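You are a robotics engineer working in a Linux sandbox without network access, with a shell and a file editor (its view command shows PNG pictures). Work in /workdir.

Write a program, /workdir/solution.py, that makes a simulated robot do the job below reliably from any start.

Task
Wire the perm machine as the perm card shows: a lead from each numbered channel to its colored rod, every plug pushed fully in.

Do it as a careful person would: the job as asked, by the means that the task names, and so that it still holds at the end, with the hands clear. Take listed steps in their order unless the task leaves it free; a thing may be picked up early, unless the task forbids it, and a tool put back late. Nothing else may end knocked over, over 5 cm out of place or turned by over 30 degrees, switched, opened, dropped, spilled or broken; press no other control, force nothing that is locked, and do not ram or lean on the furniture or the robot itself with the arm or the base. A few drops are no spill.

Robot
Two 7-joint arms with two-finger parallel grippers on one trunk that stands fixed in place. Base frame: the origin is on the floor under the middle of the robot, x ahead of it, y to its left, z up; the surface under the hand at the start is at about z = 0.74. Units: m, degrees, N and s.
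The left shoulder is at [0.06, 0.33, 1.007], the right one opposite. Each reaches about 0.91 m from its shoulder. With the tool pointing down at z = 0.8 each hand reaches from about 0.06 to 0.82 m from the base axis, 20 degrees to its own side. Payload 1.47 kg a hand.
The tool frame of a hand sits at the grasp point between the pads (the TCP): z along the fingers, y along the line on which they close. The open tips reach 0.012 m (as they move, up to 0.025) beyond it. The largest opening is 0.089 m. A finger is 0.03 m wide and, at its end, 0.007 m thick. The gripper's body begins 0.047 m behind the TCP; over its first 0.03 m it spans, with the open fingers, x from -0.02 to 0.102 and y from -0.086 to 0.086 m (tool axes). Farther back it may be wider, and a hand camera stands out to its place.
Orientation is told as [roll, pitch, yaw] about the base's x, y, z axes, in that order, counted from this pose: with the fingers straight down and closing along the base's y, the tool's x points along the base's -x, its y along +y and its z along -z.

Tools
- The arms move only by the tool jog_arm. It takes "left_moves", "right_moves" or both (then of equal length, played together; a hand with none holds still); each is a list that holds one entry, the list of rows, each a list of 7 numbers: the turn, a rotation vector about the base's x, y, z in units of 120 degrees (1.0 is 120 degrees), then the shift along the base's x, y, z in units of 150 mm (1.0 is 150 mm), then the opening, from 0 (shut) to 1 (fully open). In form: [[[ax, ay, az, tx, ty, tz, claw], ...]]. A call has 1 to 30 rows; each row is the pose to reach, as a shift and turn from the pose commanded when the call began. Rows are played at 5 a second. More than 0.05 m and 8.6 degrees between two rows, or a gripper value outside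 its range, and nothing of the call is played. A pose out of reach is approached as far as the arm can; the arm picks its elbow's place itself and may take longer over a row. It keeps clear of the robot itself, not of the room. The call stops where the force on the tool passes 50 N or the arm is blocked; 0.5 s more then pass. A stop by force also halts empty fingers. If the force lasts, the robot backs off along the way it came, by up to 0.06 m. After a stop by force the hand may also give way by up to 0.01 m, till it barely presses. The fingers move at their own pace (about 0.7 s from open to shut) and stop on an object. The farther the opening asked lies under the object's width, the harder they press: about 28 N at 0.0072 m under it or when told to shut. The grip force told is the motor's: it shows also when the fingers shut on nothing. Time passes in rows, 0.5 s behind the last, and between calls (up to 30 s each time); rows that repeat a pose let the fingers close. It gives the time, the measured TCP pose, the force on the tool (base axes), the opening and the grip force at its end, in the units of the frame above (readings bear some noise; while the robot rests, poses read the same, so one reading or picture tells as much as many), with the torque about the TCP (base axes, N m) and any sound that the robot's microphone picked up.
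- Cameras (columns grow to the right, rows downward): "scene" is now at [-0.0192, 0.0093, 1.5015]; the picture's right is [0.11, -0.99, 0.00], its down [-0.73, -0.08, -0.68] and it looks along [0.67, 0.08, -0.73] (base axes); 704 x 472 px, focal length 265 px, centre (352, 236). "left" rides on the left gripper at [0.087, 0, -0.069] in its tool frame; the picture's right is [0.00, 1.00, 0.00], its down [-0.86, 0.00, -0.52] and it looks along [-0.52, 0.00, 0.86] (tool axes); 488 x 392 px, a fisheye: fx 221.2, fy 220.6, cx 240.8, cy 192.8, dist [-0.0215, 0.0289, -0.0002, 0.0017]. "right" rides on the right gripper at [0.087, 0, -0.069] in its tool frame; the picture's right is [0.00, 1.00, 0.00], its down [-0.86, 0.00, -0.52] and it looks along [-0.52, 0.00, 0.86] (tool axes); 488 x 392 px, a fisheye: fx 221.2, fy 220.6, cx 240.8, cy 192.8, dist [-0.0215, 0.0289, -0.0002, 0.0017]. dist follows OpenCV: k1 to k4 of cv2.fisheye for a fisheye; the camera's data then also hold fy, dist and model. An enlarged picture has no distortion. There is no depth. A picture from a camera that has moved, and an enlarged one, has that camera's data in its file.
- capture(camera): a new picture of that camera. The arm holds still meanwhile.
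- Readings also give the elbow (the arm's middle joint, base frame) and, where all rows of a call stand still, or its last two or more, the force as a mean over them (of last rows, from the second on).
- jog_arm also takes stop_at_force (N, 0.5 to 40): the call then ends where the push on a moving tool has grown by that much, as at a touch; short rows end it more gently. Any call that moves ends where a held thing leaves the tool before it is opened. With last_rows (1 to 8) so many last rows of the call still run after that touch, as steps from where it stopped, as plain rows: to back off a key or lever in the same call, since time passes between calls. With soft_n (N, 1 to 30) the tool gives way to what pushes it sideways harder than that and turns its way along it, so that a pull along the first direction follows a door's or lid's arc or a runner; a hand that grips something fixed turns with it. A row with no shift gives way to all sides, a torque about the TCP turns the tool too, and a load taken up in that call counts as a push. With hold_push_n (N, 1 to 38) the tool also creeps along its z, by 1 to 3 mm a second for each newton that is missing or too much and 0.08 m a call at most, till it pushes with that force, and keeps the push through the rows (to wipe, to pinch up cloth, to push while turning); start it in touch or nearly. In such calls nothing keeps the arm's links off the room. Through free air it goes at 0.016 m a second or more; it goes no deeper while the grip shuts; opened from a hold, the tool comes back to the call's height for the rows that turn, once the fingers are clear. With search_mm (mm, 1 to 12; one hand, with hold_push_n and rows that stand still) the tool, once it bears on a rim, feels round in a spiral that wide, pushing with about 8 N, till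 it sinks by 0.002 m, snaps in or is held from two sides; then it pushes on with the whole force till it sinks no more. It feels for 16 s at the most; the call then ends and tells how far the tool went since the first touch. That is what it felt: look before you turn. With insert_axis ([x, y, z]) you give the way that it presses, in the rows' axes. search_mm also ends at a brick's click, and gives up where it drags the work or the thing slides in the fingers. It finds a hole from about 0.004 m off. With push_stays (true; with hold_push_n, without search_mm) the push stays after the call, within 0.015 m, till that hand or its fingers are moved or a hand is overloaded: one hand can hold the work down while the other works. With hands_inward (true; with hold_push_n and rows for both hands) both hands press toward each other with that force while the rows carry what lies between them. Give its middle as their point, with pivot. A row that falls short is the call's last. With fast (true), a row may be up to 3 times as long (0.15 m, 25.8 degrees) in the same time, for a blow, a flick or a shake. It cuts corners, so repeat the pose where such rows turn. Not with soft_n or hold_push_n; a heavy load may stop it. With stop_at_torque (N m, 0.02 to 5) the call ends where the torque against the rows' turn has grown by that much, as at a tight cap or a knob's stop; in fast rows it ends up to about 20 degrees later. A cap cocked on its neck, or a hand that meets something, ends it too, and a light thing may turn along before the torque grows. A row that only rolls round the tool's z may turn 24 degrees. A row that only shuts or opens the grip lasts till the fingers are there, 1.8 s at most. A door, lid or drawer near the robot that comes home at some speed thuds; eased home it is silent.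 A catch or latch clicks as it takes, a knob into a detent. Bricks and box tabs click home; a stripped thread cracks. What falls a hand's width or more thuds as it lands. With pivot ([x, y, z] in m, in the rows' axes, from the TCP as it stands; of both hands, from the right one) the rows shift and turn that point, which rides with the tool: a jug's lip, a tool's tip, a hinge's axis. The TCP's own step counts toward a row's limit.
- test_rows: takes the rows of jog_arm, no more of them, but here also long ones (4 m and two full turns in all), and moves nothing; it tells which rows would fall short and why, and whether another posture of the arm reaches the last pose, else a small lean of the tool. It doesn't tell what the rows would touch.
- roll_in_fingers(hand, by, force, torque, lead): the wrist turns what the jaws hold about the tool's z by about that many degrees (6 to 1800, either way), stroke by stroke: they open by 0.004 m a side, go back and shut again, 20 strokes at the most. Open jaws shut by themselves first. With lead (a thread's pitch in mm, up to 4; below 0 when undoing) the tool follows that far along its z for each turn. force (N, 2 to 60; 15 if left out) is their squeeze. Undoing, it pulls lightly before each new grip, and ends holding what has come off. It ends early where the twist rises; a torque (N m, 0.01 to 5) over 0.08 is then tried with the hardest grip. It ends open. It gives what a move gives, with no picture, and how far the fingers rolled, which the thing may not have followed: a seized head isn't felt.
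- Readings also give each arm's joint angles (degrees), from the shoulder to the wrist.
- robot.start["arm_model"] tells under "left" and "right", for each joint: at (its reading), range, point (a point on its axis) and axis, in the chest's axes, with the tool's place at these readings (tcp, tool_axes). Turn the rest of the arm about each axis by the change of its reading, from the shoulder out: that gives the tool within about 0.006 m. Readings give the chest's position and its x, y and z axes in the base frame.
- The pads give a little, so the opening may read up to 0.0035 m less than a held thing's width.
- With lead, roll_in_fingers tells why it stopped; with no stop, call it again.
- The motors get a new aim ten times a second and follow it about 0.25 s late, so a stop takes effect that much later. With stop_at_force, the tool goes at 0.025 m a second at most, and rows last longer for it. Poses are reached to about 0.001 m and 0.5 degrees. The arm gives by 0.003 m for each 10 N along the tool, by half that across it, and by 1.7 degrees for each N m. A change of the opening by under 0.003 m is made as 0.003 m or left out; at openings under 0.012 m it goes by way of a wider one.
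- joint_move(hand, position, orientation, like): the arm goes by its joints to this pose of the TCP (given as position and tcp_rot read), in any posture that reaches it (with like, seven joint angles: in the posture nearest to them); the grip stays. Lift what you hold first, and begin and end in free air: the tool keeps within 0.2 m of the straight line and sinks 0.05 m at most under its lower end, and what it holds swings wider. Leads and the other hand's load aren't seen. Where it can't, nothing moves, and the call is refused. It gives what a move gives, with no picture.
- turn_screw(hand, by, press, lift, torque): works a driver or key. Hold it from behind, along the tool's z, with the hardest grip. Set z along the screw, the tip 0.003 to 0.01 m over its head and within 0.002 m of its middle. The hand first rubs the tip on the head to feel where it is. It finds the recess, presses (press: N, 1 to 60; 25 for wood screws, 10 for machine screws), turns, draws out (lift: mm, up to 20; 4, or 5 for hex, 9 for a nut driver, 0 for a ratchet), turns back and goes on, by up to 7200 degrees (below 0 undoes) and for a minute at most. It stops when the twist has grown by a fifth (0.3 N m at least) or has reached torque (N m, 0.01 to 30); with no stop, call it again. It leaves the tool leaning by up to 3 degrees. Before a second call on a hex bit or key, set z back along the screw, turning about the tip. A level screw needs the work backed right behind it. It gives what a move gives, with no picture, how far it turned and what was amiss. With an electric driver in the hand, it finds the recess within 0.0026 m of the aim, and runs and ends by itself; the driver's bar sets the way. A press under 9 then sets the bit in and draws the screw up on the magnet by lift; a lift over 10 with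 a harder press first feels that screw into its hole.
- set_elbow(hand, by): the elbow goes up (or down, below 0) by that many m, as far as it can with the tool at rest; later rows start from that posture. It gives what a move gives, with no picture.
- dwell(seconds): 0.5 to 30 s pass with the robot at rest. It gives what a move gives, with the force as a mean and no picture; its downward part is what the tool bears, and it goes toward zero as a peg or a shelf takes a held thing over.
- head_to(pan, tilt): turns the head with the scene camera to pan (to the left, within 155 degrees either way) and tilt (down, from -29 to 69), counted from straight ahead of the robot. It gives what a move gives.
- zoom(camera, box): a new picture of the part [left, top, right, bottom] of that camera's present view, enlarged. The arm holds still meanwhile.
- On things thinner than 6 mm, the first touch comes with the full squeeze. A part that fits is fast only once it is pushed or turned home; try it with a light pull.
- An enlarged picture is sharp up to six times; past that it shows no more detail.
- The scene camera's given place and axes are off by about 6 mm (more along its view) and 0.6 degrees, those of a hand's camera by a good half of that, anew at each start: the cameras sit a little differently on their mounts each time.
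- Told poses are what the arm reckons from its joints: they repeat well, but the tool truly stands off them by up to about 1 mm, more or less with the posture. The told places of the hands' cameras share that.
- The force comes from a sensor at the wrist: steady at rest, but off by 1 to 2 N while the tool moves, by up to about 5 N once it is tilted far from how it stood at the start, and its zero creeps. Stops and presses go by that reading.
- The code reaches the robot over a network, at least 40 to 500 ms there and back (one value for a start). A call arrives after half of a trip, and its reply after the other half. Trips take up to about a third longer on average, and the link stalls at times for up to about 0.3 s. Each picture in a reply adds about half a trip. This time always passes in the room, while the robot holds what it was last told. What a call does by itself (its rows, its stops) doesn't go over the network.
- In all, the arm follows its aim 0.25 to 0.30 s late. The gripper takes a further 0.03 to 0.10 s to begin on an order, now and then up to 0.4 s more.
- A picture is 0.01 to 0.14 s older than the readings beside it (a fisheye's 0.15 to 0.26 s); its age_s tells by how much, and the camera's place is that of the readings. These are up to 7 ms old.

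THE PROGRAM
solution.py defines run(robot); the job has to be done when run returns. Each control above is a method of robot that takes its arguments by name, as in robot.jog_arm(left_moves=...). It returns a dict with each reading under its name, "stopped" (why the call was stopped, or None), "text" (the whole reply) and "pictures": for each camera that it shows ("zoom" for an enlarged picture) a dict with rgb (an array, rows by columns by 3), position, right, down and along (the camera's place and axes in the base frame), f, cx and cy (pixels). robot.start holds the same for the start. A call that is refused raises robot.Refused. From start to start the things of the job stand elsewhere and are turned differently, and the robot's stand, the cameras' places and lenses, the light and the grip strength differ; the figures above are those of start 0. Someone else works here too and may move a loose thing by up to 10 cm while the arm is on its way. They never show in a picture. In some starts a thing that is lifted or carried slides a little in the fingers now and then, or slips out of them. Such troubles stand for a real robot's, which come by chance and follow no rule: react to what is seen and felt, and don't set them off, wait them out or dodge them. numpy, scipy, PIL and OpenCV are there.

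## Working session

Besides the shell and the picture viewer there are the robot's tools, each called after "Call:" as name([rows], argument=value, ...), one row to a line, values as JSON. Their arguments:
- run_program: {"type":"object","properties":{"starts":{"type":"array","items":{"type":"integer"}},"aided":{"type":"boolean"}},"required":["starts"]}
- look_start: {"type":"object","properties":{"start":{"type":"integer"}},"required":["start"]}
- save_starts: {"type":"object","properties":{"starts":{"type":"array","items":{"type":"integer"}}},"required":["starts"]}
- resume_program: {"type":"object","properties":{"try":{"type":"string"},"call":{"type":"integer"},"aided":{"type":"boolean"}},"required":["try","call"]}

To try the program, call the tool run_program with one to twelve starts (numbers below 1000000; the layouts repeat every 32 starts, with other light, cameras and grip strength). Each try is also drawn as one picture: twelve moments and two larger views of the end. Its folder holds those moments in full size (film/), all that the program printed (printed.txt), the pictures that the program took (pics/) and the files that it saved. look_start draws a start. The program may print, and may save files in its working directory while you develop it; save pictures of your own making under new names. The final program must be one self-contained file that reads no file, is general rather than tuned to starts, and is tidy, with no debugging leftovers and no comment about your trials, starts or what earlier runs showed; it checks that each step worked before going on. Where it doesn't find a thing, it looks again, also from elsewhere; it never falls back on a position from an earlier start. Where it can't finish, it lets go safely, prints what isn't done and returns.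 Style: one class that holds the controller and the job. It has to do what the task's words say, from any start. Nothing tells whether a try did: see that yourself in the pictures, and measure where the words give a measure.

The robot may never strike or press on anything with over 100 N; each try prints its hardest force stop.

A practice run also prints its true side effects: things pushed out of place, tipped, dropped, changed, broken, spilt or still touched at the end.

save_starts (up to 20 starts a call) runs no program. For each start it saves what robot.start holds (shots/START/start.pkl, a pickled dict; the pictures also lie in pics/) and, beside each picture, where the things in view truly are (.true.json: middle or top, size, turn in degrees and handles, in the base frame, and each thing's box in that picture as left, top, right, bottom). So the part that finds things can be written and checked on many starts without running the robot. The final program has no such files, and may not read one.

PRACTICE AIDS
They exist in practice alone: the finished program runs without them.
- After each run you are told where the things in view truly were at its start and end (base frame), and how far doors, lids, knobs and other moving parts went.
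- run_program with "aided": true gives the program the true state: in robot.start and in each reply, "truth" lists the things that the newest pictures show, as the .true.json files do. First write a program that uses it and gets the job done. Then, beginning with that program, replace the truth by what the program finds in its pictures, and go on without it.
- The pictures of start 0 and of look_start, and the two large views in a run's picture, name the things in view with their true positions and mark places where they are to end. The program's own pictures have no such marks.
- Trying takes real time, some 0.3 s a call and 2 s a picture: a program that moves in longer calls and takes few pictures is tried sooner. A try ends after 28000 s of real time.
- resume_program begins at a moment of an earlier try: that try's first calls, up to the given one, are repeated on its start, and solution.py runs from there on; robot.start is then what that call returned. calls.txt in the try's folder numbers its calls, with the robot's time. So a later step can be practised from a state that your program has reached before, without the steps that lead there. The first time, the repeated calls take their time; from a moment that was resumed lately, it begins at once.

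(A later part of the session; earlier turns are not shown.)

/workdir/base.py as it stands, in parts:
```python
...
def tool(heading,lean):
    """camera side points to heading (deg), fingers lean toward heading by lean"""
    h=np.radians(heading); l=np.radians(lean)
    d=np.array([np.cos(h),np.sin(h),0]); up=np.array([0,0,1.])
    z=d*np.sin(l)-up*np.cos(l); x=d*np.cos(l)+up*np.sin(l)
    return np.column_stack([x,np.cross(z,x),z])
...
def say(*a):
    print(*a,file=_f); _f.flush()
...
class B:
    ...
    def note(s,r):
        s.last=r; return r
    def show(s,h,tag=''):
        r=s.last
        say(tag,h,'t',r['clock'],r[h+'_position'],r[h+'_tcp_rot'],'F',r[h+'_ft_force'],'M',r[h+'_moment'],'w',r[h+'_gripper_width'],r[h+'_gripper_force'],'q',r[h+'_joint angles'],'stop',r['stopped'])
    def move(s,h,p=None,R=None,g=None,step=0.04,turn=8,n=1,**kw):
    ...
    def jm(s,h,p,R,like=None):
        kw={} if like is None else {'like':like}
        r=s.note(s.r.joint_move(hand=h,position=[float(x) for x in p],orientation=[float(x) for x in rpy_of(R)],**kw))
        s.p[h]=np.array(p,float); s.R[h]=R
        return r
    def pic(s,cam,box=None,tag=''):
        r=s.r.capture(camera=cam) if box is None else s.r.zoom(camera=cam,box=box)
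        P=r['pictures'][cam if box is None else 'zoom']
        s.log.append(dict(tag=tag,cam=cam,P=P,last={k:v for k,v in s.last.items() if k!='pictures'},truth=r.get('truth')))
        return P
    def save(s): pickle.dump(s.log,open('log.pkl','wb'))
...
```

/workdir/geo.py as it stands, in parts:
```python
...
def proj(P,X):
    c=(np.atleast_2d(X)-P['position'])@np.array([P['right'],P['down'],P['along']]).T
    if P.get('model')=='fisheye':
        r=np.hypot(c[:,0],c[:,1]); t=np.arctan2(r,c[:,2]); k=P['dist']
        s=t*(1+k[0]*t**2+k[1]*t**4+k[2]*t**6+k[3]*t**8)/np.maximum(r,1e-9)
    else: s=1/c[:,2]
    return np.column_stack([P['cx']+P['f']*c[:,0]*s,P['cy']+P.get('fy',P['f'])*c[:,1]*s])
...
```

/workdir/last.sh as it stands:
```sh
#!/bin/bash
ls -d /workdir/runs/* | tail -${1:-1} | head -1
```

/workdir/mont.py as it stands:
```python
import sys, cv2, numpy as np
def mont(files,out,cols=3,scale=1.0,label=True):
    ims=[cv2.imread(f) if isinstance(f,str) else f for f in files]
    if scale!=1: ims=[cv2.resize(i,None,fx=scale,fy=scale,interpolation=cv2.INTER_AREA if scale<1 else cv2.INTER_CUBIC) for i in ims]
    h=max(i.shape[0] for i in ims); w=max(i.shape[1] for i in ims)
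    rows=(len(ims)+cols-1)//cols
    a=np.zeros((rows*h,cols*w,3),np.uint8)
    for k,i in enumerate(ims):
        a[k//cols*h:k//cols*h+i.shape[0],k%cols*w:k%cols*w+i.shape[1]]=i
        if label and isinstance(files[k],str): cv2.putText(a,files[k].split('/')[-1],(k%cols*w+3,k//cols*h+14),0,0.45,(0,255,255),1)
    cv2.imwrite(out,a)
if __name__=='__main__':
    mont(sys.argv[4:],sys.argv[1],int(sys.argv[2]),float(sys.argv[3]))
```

View /workdir/pics/a.png

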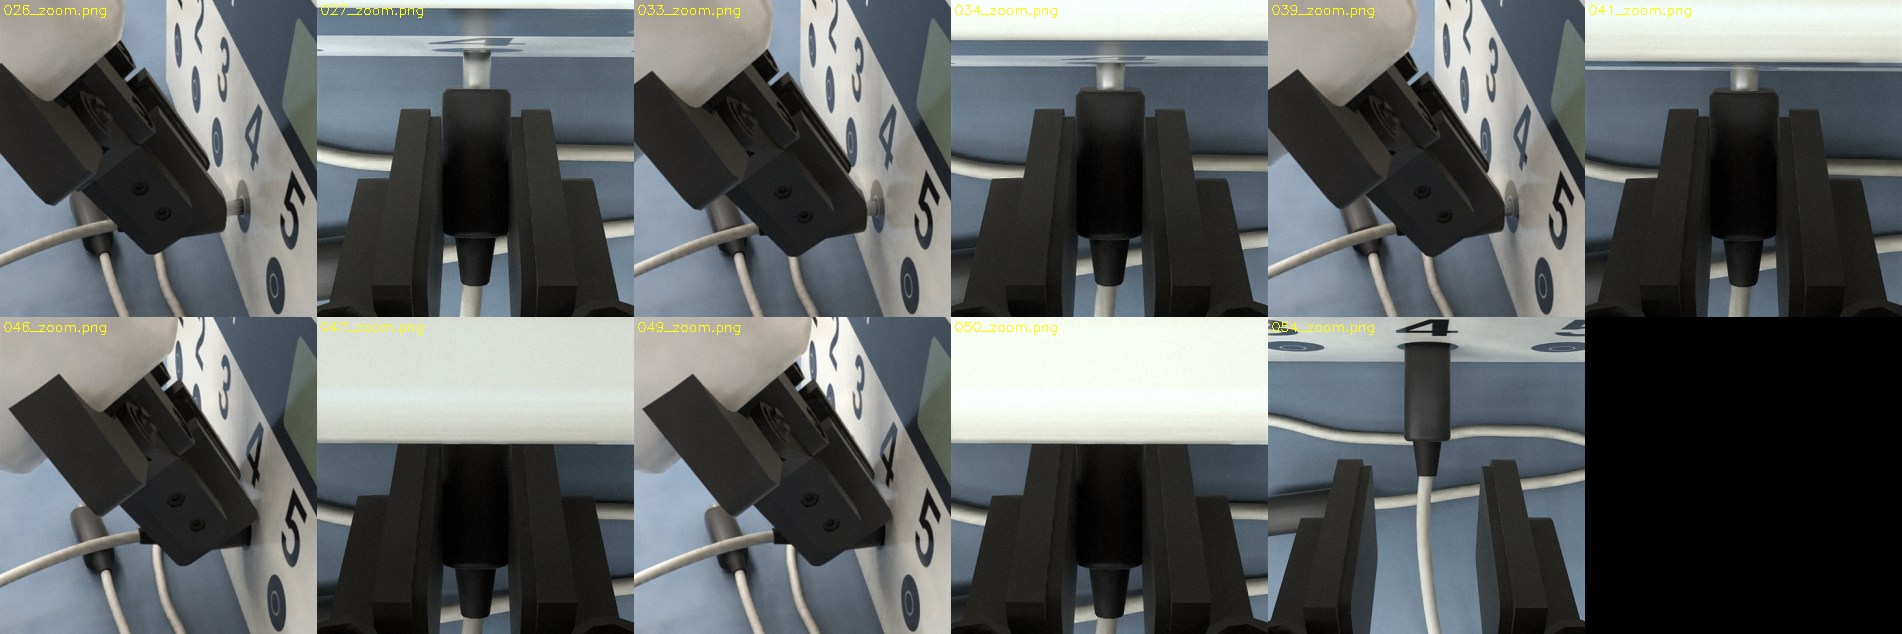

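```bash
cd /workdir; cat > ex.py <<'E'
def run(robot):
    b=B(robot)
    b.jm('left',[0.36,0.53,1.02],tool(10,30),like=[-25,-25,0,120,0,40,0]); b.show('left')
    b.jm('right',[0.36,-0.50,1.02],tool(-10,30),like=[-25,-25,0,120,0,40,0]); b.show('right')
    b.note(robot.head_to(pan=5,tilt=52))
    P=b.pic('scene')
    for c in ([0.62,0.3,0.78],[0.70,-0.1,0.82],[0.42,0.36,0.74],[0.42,0.07,0.74],[0.42,-0.22,0.74]):
        u,v=proj(P,np.array(c))[0]; w=P['f']*0.27; h=w*472/704
        b.pic('scene',[int(u-w),int(v-h),int(u+w),int(v+h)])
    b.pic('left'); b.pic('right')
    b.save()
E
cat base.py geo.py ex.py > solution.py
```

```text
(no output)
```

Call:
run_program(starts=[0,1,2,3])

```text
start 0: the program ran to its end; ended at 10 s after 11 calls; force stops 0; side effects: none; picture: runs/010_start0/film.png
truly, at the start (base frame, m): perm lead middle [0.515, 0.022, 0.744]; perm lead plug middle [0.491, 0.314, 0.747], turned -9.0 degrees; perm lead plug middle [0.583, -0.268, 0.747], turned 158.0 degrees; perm lead middle [0.464, 0.204, 0.742]; perm lead plug middle [0.445, 0.514, 0.747], turned 164.0 degrees; perm lead plug middle [0.486, -0.106, 0.747], turned 22.0 degrees; perm lead middle [0.524, 0.065, 0.742]; perm lead plug middle [0.509, 0.373, 0.747], turned 168.0 degrees; perm lead plug middle [0.539, -0.242, 0.747], turned 30.0 degrees; perm lead middle [0.51, 0.163, 0.744]; perm lead plug middle [0.483, 0.472, 0.747], turned 165.0 degrees; perm lead plug middle [0.541, -0.145, 0.747], turned 174.0 degrees; perm lead middle [0.689, 0.227, 0.743]; perm lead plug middle [0.683, 0.538, 0.747], turned 25.0 degrees; perm lead plug middle [0.677, -0.08, 0.747], turned -113.0 degrees; perm lead middle [0.592, 0.206, 0.742]
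truly, at the end (base frame, m): perm lead middle [0.515, 0.022, 0.744]; perm lead plug middle [0.491, 0.314, 0.747], turned -9.0 degrees; perm lead plug middle [0.583, -0.268, 0.747], turned 158.0 degrees; perm lead middle [0.464, 0.204, 0.742]; perm lead plug middle [0.445, 0.514, 0.747], turned 164.0 degrees; perm lead plug middle [0.486, -0.106, 0.747], turned 22.0 degrees; perm lead middle [0.524, 0.065, 0.742]; perm lead plug middle [0.509, 0.373, 0.747], turned 168.0 degrees; perm lead plug middle [0.539, -0.242, 0.747], turned 30.0 degrees; perm lead middle [0.51, 0.163, 0.744]; perm lead plug middle [0.483, 0.472, 0.747], turned 165.0 degrees; perm lead plug middle [0.541, -0.145, 0.747], turned 174.0 degrees; perm lead middle [0.689, 0.227, 0.743]; perm lead plug middle [0.683, 0.538, 0.747], turned 25.0 degrees; perm lead plug middle [0.677, -0.08, 0.747], turned -113.0 degrees; perm lead middle [0.592, 0.206, 0.742]

start 1: the program ran to its end; ended at 15 s after 11 calls; force stops 0; side effects: none; picture: runs/010_start1/film.png
truly, at the start (base frame, m): perm lead middle [0.333, 0.107, 0.742]; perm lead plug middle [0.354, 0.411, 0.747], turned 149.0 degrees; perm lead plug middle [0.315, -0.199, 0.747], turned 9.0 degrees; perm lead middle [0.355, 0.198, 0.743]; perm lead plug middle [0.393, 0.505, 0.747], turned 155.0 degrees; perm lead plug middle [0.308, -0.107, 0.747], turned 10.0 degrees; perm lead middle [0.415, 0.08, 0.742]; perm lead plug middle [0.426, 0.391, 0.747], turned 160.0 degrees; perm lead plug middle [0.406, -0.23, 0.747], turned 17.0 degrees; perm lead middle [0.559, 0.207, 0.742]; perm lead plug middle [0.55, 0.517, 0.747], turned 162.0 degrees; perm lead plug middle [0.582, -0.103, 0.747], turned 168.0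 degrees; perm lead middle [0.459, 0.085, 0.743]; perm lead plug middle [0.478, 0.393, 0.747], turned -101.0 degrees; perm lead plug middle [0.46, -0.225, 0.747], turned 160.0 degrees; perm lead middle [0.483, 0.179, 0.743]
truly, at the end (base frame, m): perm lead middle [0.333, 0.107, 0.742]; perm lead plug middle [0.354, 0.411, 0.747], turned 149.0 degrees; perm lead plug middle [0.315, -0.199, 0.747], turned 9.0 degrees; perm lead middle [0.355, 0.198, 0.743]; perm lead plug middle [0.393, 0.505, 0.747], turned 155.0 degrees; perm lead plug middle [0.308, -0.107, 0.747], turned 10.0 degrees; perm lead middle [0.415, 0.08, 0.742]; perm lead plug middle [0.426, 0.391, 0.747], turned 160.0 degrees; perm lead plug middle [0.406, -0.23, 0.747], turned 17.0 degrees; perm lead middle [0.559, 0.207, 0.742]; perm lead plug middle [0.55, 0.517, 0.747], turned 162.0 degrees; perm lead plug middle [0.582, -0.103, 0.747], turned 168.0 degrees; perm lead middle [0.459, 0.085, 0.743]; perm lead plug middle [0.478, 0.393, 0.747], turned -101.0 degrees; perm lead plug middle [0.46, -0.225, 0.747], turned 160.0 degrees; perm lead middle [0.483, 0.179, 0.743]

start 2: the program ran to its end; ended at 11 s after 11 calls; force stops 0; side effects: none; picture: runs/010_start2/film.png
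truly, at the start (base frame, m): perm lead middle [0.379, 0.018, 0.742]; perm lead plug middle [0.397, 0.328, 0.747], turned 19.0 degrees; perm lead plug middle [0.361, -0.292, 0.747], turned 16.0 degrees; perm lead middle [0.544, -0.065, 0.743]; perm lead plug middle [0.531, 0.242, 0.747], turned -96.0 degrees; perm lead plug middle [0.547, -0.375, 0.747], turned 16.0 degrees; perm lead middle [0.463, -0.045, 0.742]; perm lead plug middle [0.473, 0.265, 0.747], turned 160.0 degrees; perm lead plug middle [0.455, -0.356, 0.747], turned 17.0 degrees; perm lead middle [0.628, 0.093, 0.742]; perm lead plug middle [0.641, 0.403, 0.747], turned 158.0 degrees; perm lead plug middle [0.616, -0.218, 0.747], turned 94.0 degrees; perm lead middle [0.532, 0.122, 0.742]; perm lead plug middle [0.557, 0.43, 0.747], turned 17.0 degrees; perm lead plug middle [0.499, -0.186, 0.747], turned 164.0 degrees; perm lead middle [0.533, 0.107, 0.744]
truly, at the end (base frame, m): perm lead middle [0.379, 0.018, 0.742]; perm lead plug middle [0.397, 0.328, 0.747], turned 19.0 degrees; perm lead plug middle [0.361, -0.292, 0.747], turned 16.0 degrees; perm lead middle [0.544, -0.065, 0.743]; perm lead plug middle [0.531, 0.242, 0.747], turned -96.0 degrees; perm lead plug middle [0.547, -0.375, 0.747], turned 16.0 degrees; perm lead middle [0.463, -0.045, 0.742]; perm lead plug middle [0.473, 0.265, 0.747], turned 160.0 degrees; perm lead plug middle [0.455, -0.356, 0.747], turned 17.0 degrees; perm lead middle [0.628, 0.093, 0.742]; perm lead plug middle [0.641, 0.403, 0.747], turned 158.0 degrees; perm lead plug middle [0.616, -0.218, 0.747], turned 94.0 degrees; perm lead middle [0.532, 0.122, 0.742]; perm lead plug middle [0.557, 0.43, 0.747], turned 17.0 degrees; perm lead plug middle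 [0.499, -0.186, 0.747], turned 164.0 degrees; perm lead middle [0.533, 0.107, 0.744]

start 3: the program ran to its end; ended at 11 s after 11 calls; force stops 0; side effects: none; picture: runs/010_start3/film.png
truly, at the start (base frame, m): perm lead middle [0.315, 0.047, 0.742]; perm lead plug middle [0.336, 0.357, 0.747], turned 24.0 degrees; perm lead plug middle [0.293, -0.263, 0.747], turned 15.0 degrees; perm lead middle [0.283, -0.042, 0.742]; perm lead plug middle [0.301, 0.269, 0.747], turned 157.0 degrees; perm lead plug middle [0.265, -0.352, 0.747], turned 15.0 degrees; perm lead middle [0.344, -0.105, 0.742]; perm lead plug middle [0.354, 0.205, 0.747], turned 160.0 degrees; perm lead plug middle [0.334, -0.416, 0.747], turned 17.0 degrees; perm lead middle [0.45, 0.02, 0.743]; perm lead plug middle [0.509, 0.324, 0.747], turned 11.0 degrees; perm lead plug middle [0.319, -0.248, 0.747], turned 138.0 degrees; perm lead middle [0.41, -0.115, 0.742]; perm lead plug middle [0.415, 0.196, 0.747], turned 54.0 degrees; perm lead plug middle [0.405, -0.425, 0.747], turned 158.0 degrees; perm lead middle [0.55, -0.162, 0.742]
truly, at the end (base frame, m): perm lead middle [0.315, 0.047, 0.742]; perm lead plug middle [0.336, 0.357, 0.747], turned 24.0 degrees; perm lead plug middle [0.293, -0.263, 0.747], turned 15.0 degrees; perm lead middle [0.283, -0.042, 0.742]; perm lead plug middle [0.301, 0.269, 0.747], turned 157.0 degrees; perm lead plug middle [0.265, -0.352, 0.747], turned 15.0 degrees; perm lead middle [0.344, -0.105, 0.742]; perm lead plug middle [0.354, 0.205, 0.747], turned 160.0 degrees; perm lead plug middle [0.334, -0.416, 0.747], turned 17.0 degrees; perm lead middle [0.45, 0.02, 0.743]; perm lead plug middle [0.509, 0.324,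 0.747], turned 11.0 degrees; perm lead plug middle [0.319, -0.248, 0.747], turned 138.0 degrees; perm lead middle [0.41, -0.115, 0.742]; perm lead plug middle [0.415, 0.196, 0.747], turned 54.0 degrees; perm lead plug middle [0.405, -0.425, 0.747], turned 158.0 degrees; perm lead middle [0.55, -0.162, 0.742]
```

```bash
cd /workdir; cat $(./last.sh)/log.txt; d=$(./last.sh 2); python3 mont.py pics/a.png 3 0.85 $(ls $d/pics/*.png | grep -v /000_ | head -6) $(ls $(./last.sh 1)/pics/*scene.png $(./last.sh 3)/pics/*scene.png $(./last.sh 4)/pics/*scene.png| grep -v /000_)
```

```text
 left t 3.0 [0.36, 0.5302, 1.0203] [0.2, 29.9, -169.9] F [0.2, -0.1, 0.4] M [0.01, 0.05, 0.01] w 0.0887 0.1 q [-30.5, -44.1, -8.9, 154.7, 11.2, 43.0, -34.8] stop None
 right t 6.7 [0.3597, -0.4999, 1.02] [0.0, 29.8, 170.2] F [0.1, 0.2, -0.1] M [-0.02, 0.0, -0.02] w 0.0887 0.0 q [4.6, -58.9, -34.6, 156.3, -30.3, 49.3, 1.3] stop None
```

View /workdir/pics/a.png

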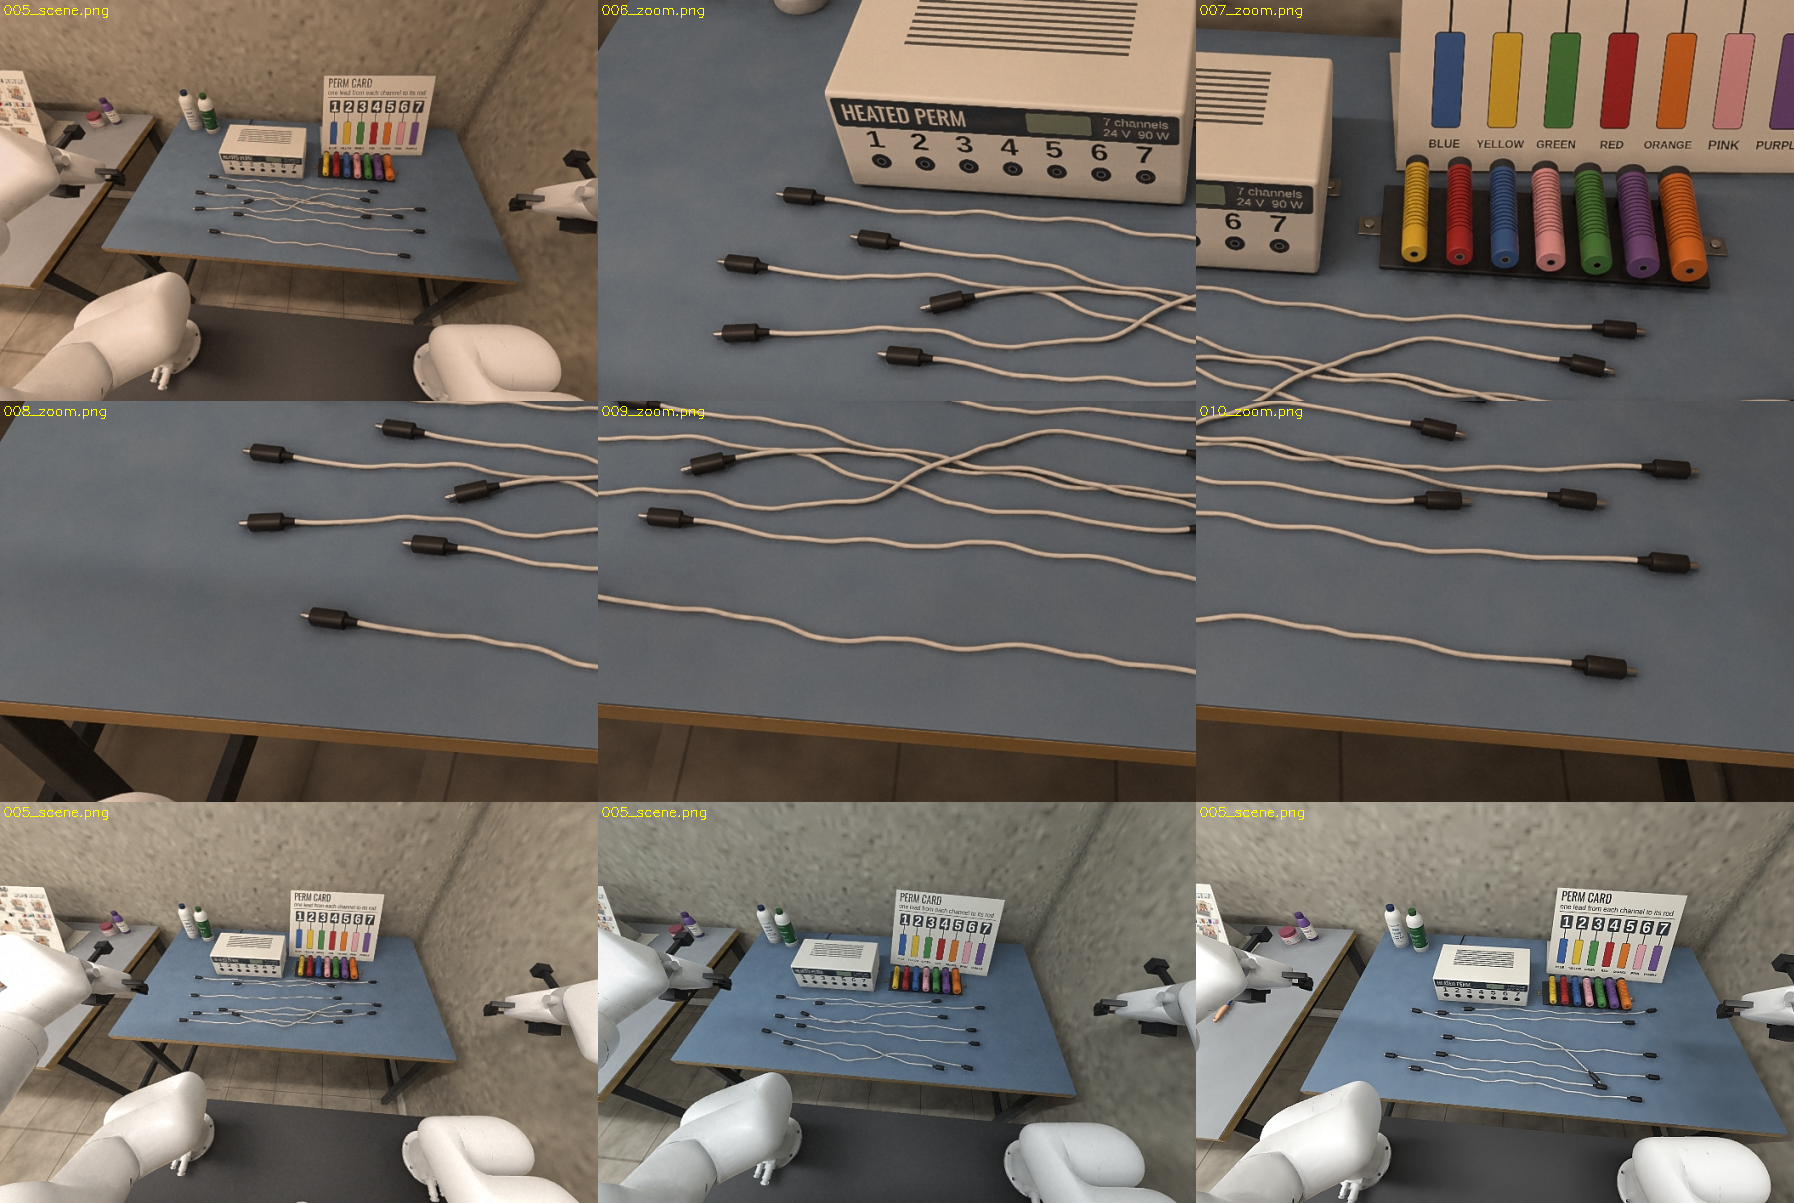

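```bash
cd /workdir
cat > vis.py <<'E'
from scipy import ndimage as ndi
from scipy.optimize import least_squares, linear_sum_assignment
TABLE=0.74
UP=np.array([0,0,1.])
def way(h): return np.array([np.cos(np.radians(h)),np.sin(np.radians(h)),0.])
class Sheet:
    """pictures laid on a plane"""
    def __init__(s,pics,centre,right,down,size,res):
        s.right,s.down,s.res=np.array(right),np.array(down),res
        w,h=int(size[0]/res)|1,int(size[1]/res)|1
        s.origin=np.array(centre)-s.right*res*(w-1)/2-s.down*res*(h-1)/2
        j,i=np.meshgrid(np.arange(w),np.arange(h))
        X=s.point(np.column_stack([j.ravel(),i.ravel()]))
        s.rgb=np.zeros((h,w,3),np.float32); tot=np.zeros((h,w),np.float32)
        for P in pics:
            uv=(proj(P,X)-0.5).reshape(h,w,2).astype(np.float32); H,W=P['rgb'].shape[:2]
            wt=np.clip(np.minimum(np.minimum(uv[...,0],W-1-uv[...,0]),np.minimum(uv[...,1],H-1-uv[...,1])),0,30)**2
            s.rgb+=wt[...,None]*cv2.remap(P['rgb'].astype(np.float32),uv[...,0],uv[...,1],cv2.INTER_LINEAR); tot+=wt
        s.seen=tot>0; s.rgb/=np.maximum(tot,1e-6)[...,None]; s.eye=np.array(pics[0]['position'])
    def point(s,ji):
        ji=np.asarray(ji,float); return s.origin+s.res*(ji[...,:1]*s.right+ji[...,1:]*s.down)
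    def pixel(s,X):
        d=np.asarray(X)-s.origin; return np.stack([d@s.right,d@s.down],-1)/s.res
def flat(pics,centre,heading,size,res):
    return Sheet(pics,centre,way(heading-90),-way(heading),size,res)
def ring(img,r,n=12):
    h,w=img.shape[:2]
    return np.array([cv2.warpAffine(img,np.float32([[1,0,r*np.cos(a)],[0,1,r*np.sin(a)]]),(w,h)) for a in np.arange(n)*2*np.pi/n])
def spots(V,r,blur):
    L=np.log(cv2.GaussianBlur(V,(0,0),blur)+10)
    return np.sort(ring(L,r),0)[:4].mean(0)-L
def find_row(score,res,floor):
    i,j=np.nonzero((score==ndi.maximum_filter(score,9))&(score>floor))
    o=np.argsort(-score[i,j])[:200]; pts=np.column_stack([j,i])[o].astype(float); val=score[i,j][o]
    best=(0,None); t=np.linspace(0,1,7)[:,None]
    for a in range(len(pts)):
        d=pts-pts[a]; n=np.linalg.norm(d,axis=1)*res
        for b in np.nonzero((n>0.18)&(n<0.33)&(d[:,0]>np.abs(d[:,1])))[0]:
            dist=np.linalg.norm((pts[a]+t*d[b])[:,None]-pts,axis=2)*res
            k=dist.argmin(1); e=dist.min(1)
            if e.max()<0.005:
                sc=np.exp(np.log(val[k]).mean())*np.exp(-(e**2).mean()/0.004**2)
                if sc>best[0]: best=(sc,pts[k])
    return best
def find_jacks(pics,dbg=None):
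    S=flat(pics,[0.62,0.1,TABLE+0.04],0,(1.2,0.6),0.001)
    V=S.rgb.max(2); 
    sm=cv2.GaussianBlur(S.rgb,(0,0),1)
    a=spots(S.rgb.mean(2),12,3.0)
    sat=1-sm.min(2)/(sm.max(2)+1)
    b=spots(V,6,1.2)*(np.median(ring(sat,6),0)>0.12)
    m,r=find_row(a,S.res,0.3),find_row(b,S.res,0.15)
    if dbg is not None: dbg.update(S=S,a=a,b=b,m=m,r=r)
    return [None if x[1] is None else S.point(x[1]) for x in (m,r)]
E
cat > t1.py <<'E'
import sys,glob
exec(open('geo.py').read()); exec(open('vis.py').read())
from mont import mont
np.set_printoptions(precision=4,suppress=True,linewidth=200)
ims=[]
for d in sorted(glob.glob('runs/010_*')):
    L=pickle.load(open(d+'/log.pkl','rb')); pics=[l['P'] for l in L[1:6]]
    g={}; m,r=find_jacks(pics,g); print(d,g['m'][0],g['r'][0]); 
    im=g['S'].rgb[:,:,::-1].astype(np.uint8).copy()
    for row in (g['m'][1],g['r'][1]):
        if row is not None:
            for p in row: cv2.circle(im,tuple(p.astype(int)),9,(0,255,0))
    print(m[[0,-1]].ravel(),r[[0,-1]].ravel())
    ims.append(im[100:450,200:1000])
mont(ims,'pics/a.png',2)
E
python3 t1.py
```

```text
runs/010_start0 0.8750419591339482 1.180580443586
[0.692 0.421 0.78  0.693 0.183 0.78 ] [ 0.694  0.063  0.78   0.696 -0.175  0.78 ]
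runs/010_start1 0.8880875266795696 1.0857938352664471
[0.608 0.432 0.78  0.608 0.191 0.78 ] [ 0.607  0.071  0.78   0.607 -0.169  0.78 ]
runs/010_start2 0.9203403096497117 1.0808876257926845
[0.669 0.329 0.78  0.67  0.088 0.78 ] [ 0.671 -0.033  0.78   0.672 -0.275  0.78 ]
runs/010_start3 0.984085738658905 1.0485661041960885
[ 0.552  0.218  0.78   0.552 -0.016  0.78 ] [ 0.552 -0.133  0.78   0.552 -0.369  0.78 ]
```

View /workdir/pics/a.png

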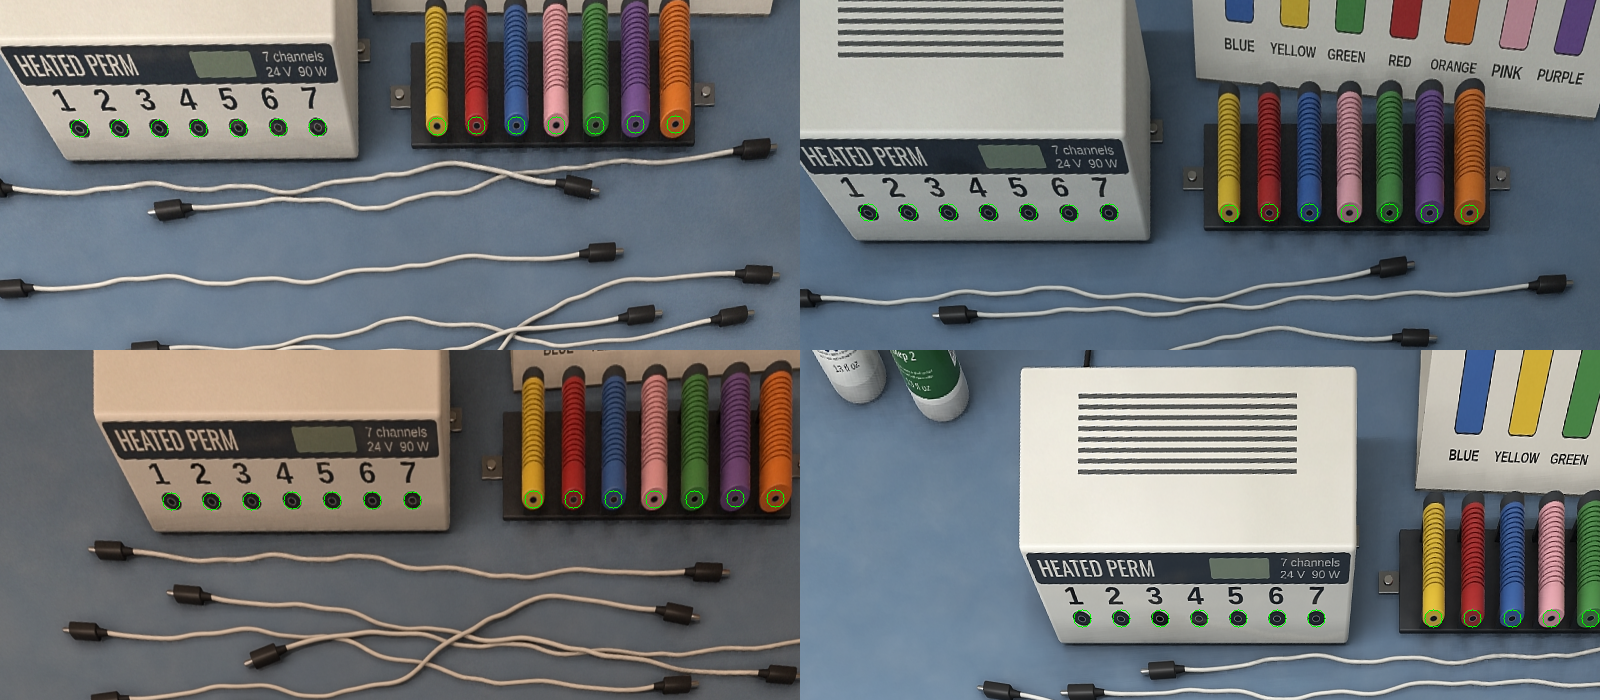

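```bash
cd /workdir; cat >> vis.py <<'E'
def table_maps(S,colour):
    """dark (plug), white (cord), bare masks relative to the table's local colour"""
    rgb=cv2.GaussianBlur(S.rgb,(0,0),0.6)+2
    L=np.log(rgb/colour); m=L.mean(2)
    bare=(np.abs(L-m[...,None]).max(2)<0.10)&(np.abs(m)<0.6)&S.seen
    bare=ndi.binary_erosion(bare,iterations=max(1,int(0.002/S.res)))
    k=int(round(0.004/S.res)); sm=lambda a: cv2.resize(cv2.GaussianBlur(cv2.resize(a,None,fx=1/k,fy=1/k,interpolation=cv2.INTER_AREA),(0,0),5),a.shape[::-1])
    w=sm(bare.astype(np.float32)); level=sm(np.float32(bare*m))/(w+1e-3)
    L=L-level[...,None]
    dark=np.clip((0.68-np.exp(L[...,2]))/0.2,0,1)*S.seen
    return np.float32(dark),np.float32(np.clip(L[...,0],-0.3,None)*S.seen),bare
def outline(S,at,heading,grow=0.0):
    """silhouette of a plug lying at 'at', as convex polygons in pixels relative to it"""
    d=way(heading); n=way(heading+90); v=at-S.eye
    a=np.linspace(0,2*np.pi,16,endpoint=False)[:,None]; out=[]
    for part in (((0.014+grow,0.007),(-0.014-grow,0.007)),((-0.014,0.004),(-0.024-grow,0.0028))):
        X=np.vstack([d*t+(r+grow)*(n*np.cos(a)+UP*np.sin(a)) for t,r in part])
        X=X-X[:,2:]*v/v[2]
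        out.append(cv2.convexHull(np.float32(np.column_stack([X@S.right,X@S.down])/S.res))[:,0])
    return out
def stamp(S,at,heading,grow=0.0):
    n=int(0.034/S.res); img=np.zeros(((2*n+1)*4,)*2,np.uint8)
    for p in outline(S,at,heading,grow): cv2.fillConvexPoly(img,np.int32(((p+n+0.5)*4-0.5)*16),255,cv2.LINE_8,4)
    return cv2.resize(img,(2*n+1,)*2,interpolation=cv2.INTER_AREA).astype(np.float32)/255
def template(S,at,heading):
    a=stamp(S,at,heading); b=stamp(S,at,heading,0.003)-a
    return a/a.sum()-0.6*b/b.sum()
def fit_plug(S,dark,at,headings,reach):
    n=int(0.034/S.res)+int(reach/S.res); c=np.round(S.pixel(at))
    patch=cv2.getRectSubPix(dark,(2*n+1,)*2,tuple(c))
    vol=np.array([cv2.matchTemplate(patch,template(S,at,h),cv2.TM_CCORR) for h in headings])
    k=np.array(np.unravel_index(vol.argmax(),vol.shape)); top=vol.max()
    w=np.clip(vol-(top-0.02),0,None)*(ndi.label(vol>top-0.02)[0]==ndi.label(vol>top-0.02)[0][tuple(k)])
    k=np.array(ndi.center_of_mass(w))
    return S.point(c+k[:0:-1]-(vol.shape[1]-1)/2),float(np.interp(k[0],np.arange(len(headings)),headings)),float(top)
def find_plugs(S,dark,white,zone):
    mid=S.point(np.array(dark.shape[::-1])/2); hs=np.arange(0,360,10)
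    dark=dark.copy(); out=[]
    sc=np.max([cv2.filter2D(dark,-1,template(S,mid,h)) for h in hs],0)*zone
    i,j=np.nonzero((sc==ndi.maximum_filter(sc,9))&(sc>0.42))
    for k in np.argsort(-sc[i,j])[:40]:
        at,h,s=fit_plug(S,dark,S.point([j[k],i[k]]),hs,0.008)
        if s<0.45: continue
        at,h,s=fit_plug(S,dark,at,np.arange(-10,11,2)+h,0.003)
        cord=sample(white,S.pixel(at-np.outer(np.linspace(0.027,0.036,4),way(h))[:,None]+np.outer(np.linspace(-0.004,0.004,9),way(h+90)))).max(1).mean()
        if s<0.55 or cord<0.3: continue
        out.append(dict(at=at,heading=h%360,score=s,cord=cord))
        for p in outline(S,at,h): cv2.fillConvexPoly(dark,np.int32(np.round(p+S.pixel(at))),0.2)
    return out
def sample(img,ji):
    return ndi.map_coordinates(img,[ji[...,1],ji[...,0]],order=1,mode='nearest')
def ridges(white,res,n=24):
    r=int(0.009/res); y,x=np.mgrid[-r:r+1,-r:r+1]*res; out=[]
    for a in np.arange(n)*np.pi/n:
        u,v=x*np.cos(a)+y*np.sin(a),y*np.cos(a)-x*np.sin(a)
        core=np.exp(-(u/0.004)**2/2-(v/0.0010)**2/2); side=np.exp(-(u/0.004)**2/2-(v/0.003)**2/2)
        out.append(cv2.filter2D(white,-1,np.float32(core/core.sum()-0.7*side/side.sum())))
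    return np.array(out)
def trace(S,white,plugs,longest=0.70):
    """for each pair of plugs, the cost and length of the smoothest white line between them"""
    R=ridges(white,S.res); top=np.percentile(R.max(0)[white>0.45],75)
    price=np.float32(np.clip(1-R/top,0,1)**2*3); n,H,W=price.shape
    step=0.004/S.res
    ends=np.array([S.pixel(p['at']-way(p['heading'])*0.024) for p in plugs])
    dirs=np.array([np.arctan2(way(p['heading'])@S.down,way(p['heading'])@S.right) for p in plugs])
    turns=np.radians([-24,-14,-7,-3,0,3,7,14,24]); found={}
    for a in range(len(plugs)):
        side=np.array([-np.sin(dirs[a]),np.cos(dirs[a])])
        xy=ends[a]+np.outer(np.arange(-3,4)*0.001/S.res,side); th=np.full(7,dirs[a]+np.pi); cost=np.zeros(7); hist=[]
        for k in range(int(longest/0.004)):
            src=np.repeat(np.arange(len(th)),len(turns)); t=np.tile(turns,len(th))
            th=th[src]+t; xy=xy[src]+step*np.column_stack([np.cos(th),np.sin(th)])
            j,i=np.clip(np.round(xy),0,[W-1,H-1]).astype(int).T; o=np.round(th*n/np.pi).astype(int)
            cost=cost[src]+price[o%n,i,j]+(t/np.radians(14))**2
            order=np.argsort(cost); key=((i*W+j)*2*n+o%(2*n))[order]
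            keep=order[np.unique(key,return_index=True)[1]]
            keep=keep[cost[keep]<cost.min()+25]
            keep=keep[np.argsort(cost[keep])][:1500]
            xy,th,cost=xy[keep],th[keep],cost[keep]; hist.append((xy,src[keep]))
            if k<25: continue
            for b in range(len(plugs)):
                u=np.array([np.cos(dirs[b]),np.sin(dirs[b])]); d=(ends[b]-xy)*S.res
                along,off=d@u,d@[-u[1],u[0]]
                hit=np.nonzero((np.abs(along-0.003)<0.0025)&(np.abs(off)<0.004)&(np.cos(th-dirs[b])>0.75))[0]
                if b!=a and len(hit):
                    c=cost[hit]+(off[hit]/0.002)**2; m=hit[c.argmin()]
                    if c.min()<found.get((a,b),(np.inf,))[0]:
                        path=[]; q=m
                        for pts,back in hist[::-1]: path.append(pts[q]); q=back[q]
                        found[a,b]=(c.min(),(k+1)*0.004+along[m],S.point(np.array(path[::-1])))
    return found
E
cat > t2.py <<'E'
import sys,glob,time
exec(open('geo.py').read()); exec(open('vis.py').read())
from mont import mont
np.set_printoptions(precision=4,suppress=True,linewidth=200)
ims=[]
for d in sorted(glob.glob('runs/010_*')):
    L=pickle.load(open(d+'/log.pkl','rb')); pics=[l['P'] for l in L[1:6]]
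    m,r=find_jacks(pics); c=(m.mean(0)+r.mean(0))/2; t0=time.time()
    S=flat(pics,[c[0]-0.19,c[1],TABLE+0.007],0,(1.3,0.56),0.001)
    col=np.median(S.rgb[120:380,400:900].reshape(-1,3),0)
    dark,white,bare=table_maps(S,col)
    zone=cv2.blur(bare.astype(np.float32),(61,61))>0.15
    pl=find_plugs(S,dark,white,zone); t1=time.time()
    F=trace(S,white,pl)
    print(d,len(pl),t1-t0,time.time()-t1,np.array([[p['score'],p['cord']] for p in pl]).min(0))
    im=S.rgb[:,:,::-1].astype(np.uint8).copy()
    for k,p in enumerate(pl):
        for q in outline(S,p['at'],p['heading']): cv2.polylines(im,[np.int32(np.round(q+S.pixel(p['at'])))],True,(0,255,0))
        cv2.putText(im,str(k),tuple(S.pixel(p['at']+way(p['heading'])*0.04).astype(int)),0,0.4,(0,255,255))
        o=sorted((v[0],b,v[1]) for (a,b),v in F.items() if a==k)
        if p['at'][1]>c[1]:
            print('  ',k,[(b,int(cc),round(l*1000)) for cc,b,l in o[:3]])
            if o: cv2.polylines(im,[np.int32(np.round(S.pixel(F[k,o[0][1]][2])))],False,tuple(int(x) for x in np.random.randint(0,200,3)))
    ims.append(im[40:480,200:1150])
mont(ims,'pics/a.png',2)
E
python3 t2.py
```

```text
runs/010_start0 15 3.8304178714752197 8.742653846740723 [0.6384 0.7274]
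   3 [(0, 5, 575), (2, 8, 636)]
   5 [(0, 3, 375), (4, 4, 572), (2, 5, 438)]
   7 [(2, 13, 574), (1, 15, 675)]
   8 [(2, 4, 473), (4, 5, 606), (1, 6, 575)]
   9 [(6, 4, 574)]
   11 [(13, 3, 573)]
   12 [(13, 4, 387), (10, 4, 573)]
runs/010_start1 16 3.6149516105651855 10.066747665405273 [0.6245 0.7729]
   3 [(6, 4, 581), (9, 5, 488)]
   4 [(0, 5, 580), (2, 6, 486)]
   5 [(2, 4, 578), (0, 7, 671)]
   7 [(1, 3, 579)]
   8 [(9, 5, 578), (6, 5, 669)]
   12 [(10, 4, 579)]
   13 [(11, 3, 579), (10, 7, 417)]
runs/010_start2 16 3.64282488822937 10.78767704963684 [0.6418 0.6201]
   1 [(0, 3, 579)]
   3 [(2, 3, 581)]
   6 [(5, 5, 580), (9, 5, 586), (4, 6, 687)]
   8 [(4, 3, 579), (9, 5, 476), (7, 5, 660)]
   11 [(9, 3, 578), (4, 7, 680), (5, 8, 558)]
   12 [(10, 3, 580)]
   13 [(9, 4, 398), (5, 5, 393), (4, 5, 501)]
runs/010_start3 15 3.941427230834961 9.658917665481567 [0.6236 0.6378]
   2 [(1, 24, 485), (8, 77, 659)]
   3 [(8, 15, 560), (11, 16, 411)]
   4 [(0, 3, 566), (11, 4, 425), (8, 16, 575)]
   5 [(1, 4, 565)]
   7 [(11, 4, 563)]
   10 [(9, 3, 565), (6, 35, 668)]
   12 [(6, 4, 565)]
   14 []
```

View /workdir/pics/a.png

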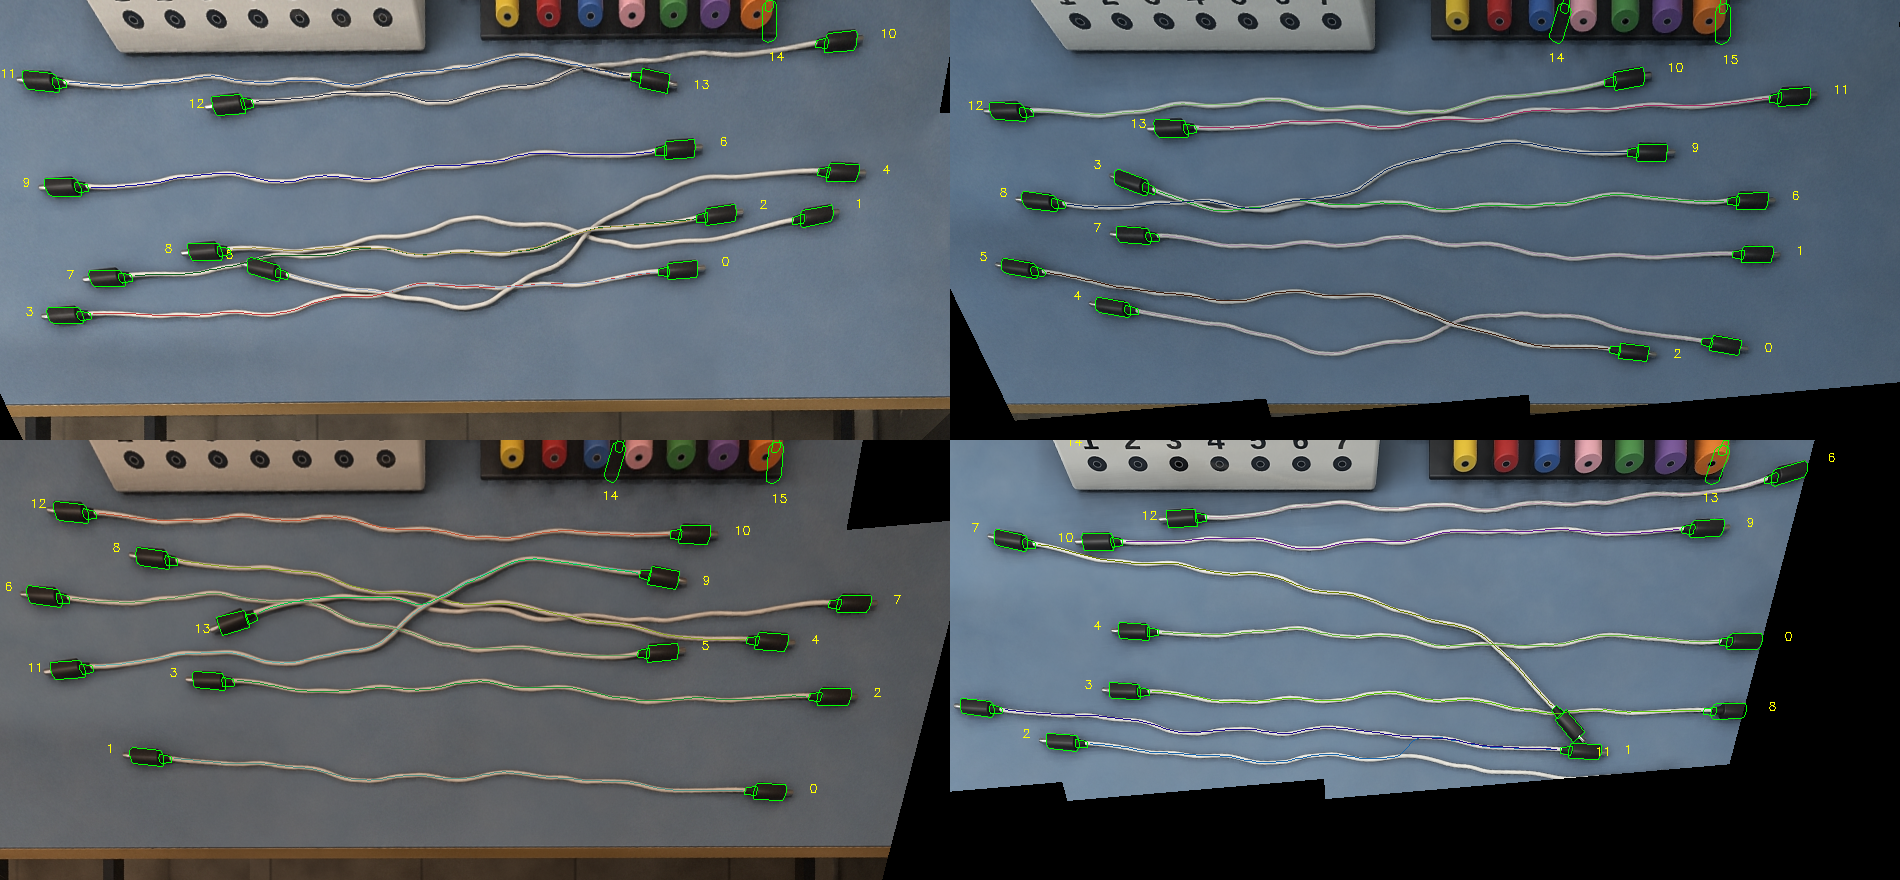

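```bash
cd /workdir
cat > ex.py <<'E'
def run(robot):
    b=B(robot)
    b.jm('right',[0.36,-0.50,1.02],tool(-10,30),like=[-25,-25,0,120,0,40,0])
    P=b.pic('scene'); c=np.array([0.45,0.0,1.0]); v=c-P['position']; v[1]=0; v/=np.linalg.norm(v)
    z=np.array([0,-1.,0])
    for x,gs in ((-v,(0.0,0.3,0.5)),(np.cross(v,z),(0.3,))):
        if x[2]<0: x=-x
        R=np.column_stack([x,np.cross(z,x),z])
        b.jm('left',c-[0,0.1,0],R); b.show('left')
        for g in gs:
            b.move('left',g=g,n=4)
            u,w=proj(P,c)[0]; k=P['f']*0.36
            b.pic('scene',[int(u-k),int(w-k*0.67),int(u+k),int(w+k*0.67)])
    b.save()
E
cat base.py geo.py ex.py > solution.py
```

```text
(no output)
```

Call:
run_program(starts=[0])

```text
start 0: the program ran to its end; ended at 18 s after 12 calls; force stops 0; side effects: none; picture: runs/011_start0/film.png
truly, at the start (base frame, m): perm lead middle [0.515, 0.022, 0.744]; perm lead plug middle [0.491, 0.314, 0.747], turned -9.0 degrees; perm lead plug middle [0.583, -0.268, 0.747], turned 158.0 degrees; perm lead middle [0.464, 0.204, 0.742]; perm lead plug middle [0.445, 0.514, 0.747], turned 164.0 degrees; perm lead plug middle [0.486, -0.106, 0.747], turned 22.0 degrees; perm lead middle [0.524, 0.065, 0.742]; perm lead plug middle [0.509, 0.373, 0.747], turned 168.0 degrees; perm lead plug middle [0.539, -0.242, 0.747], turned 30.0 degrees; perm lead middle [0.51, 0.163, 0.744]; perm lead plug middle [0.483, 0.472, 0.747], turned 165.0 degrees; perm lead plug middle [0.541, -0.145, 0.747], turned 174.0 degrees; perm lead middle [0.689, 0.227, 0.743]; perm lead plug middle [0.683, 0.538, 0.747], turned 25.0 degrees; perm lead plug middle [0.677, -0.08, 0.747], turned -113.0 degrees; perm lead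 middle [0.592, 0.206, 0.742]
truly, at the end (base frame, m): perm lead middle [0.515, 0.022, 0.744]; perm lead plug middle [0.491, 0.314, 0.747], turned -9.0 degrees; perm lead plug middle [0.583, -0.268, 0.747], turned 158.0 degrees; perm lead middle [0.464, 0.204, 0.742]; perm lead plug middle [0.445, 0.514, 0.747], turned 164.0 degrees; perm lead plug middle [0.486, -0.106, 0.747], turned 22.0 degrees; perm lead middle [0.524, 0.065, 0.742]; perm lead plug middle [0.509, 0.373, 0.747], turned 168.0 degrees; perm lead plug middle [0.539, -0.242, 0.747], turned 30.0 degrees; perm lead middle [0.51, 0.163, 0.744]; perm lead plug middle [0.483, 0.472, 0.747], turned 165.0 degrees; perm lead plug middle [0.541, -0.145, 0.747], turned 174.0 degrees; perm lead middle [0.689, 0.227, 0.743]; perm lead plug middle [0.677, -0.08, 0.747], turned -113.0 degrees; perm lead middle [0.592, 0.206, 0.742]; perm lead plug middle [0.575, 0.516, 0.747], turned 23.0 degrees
```

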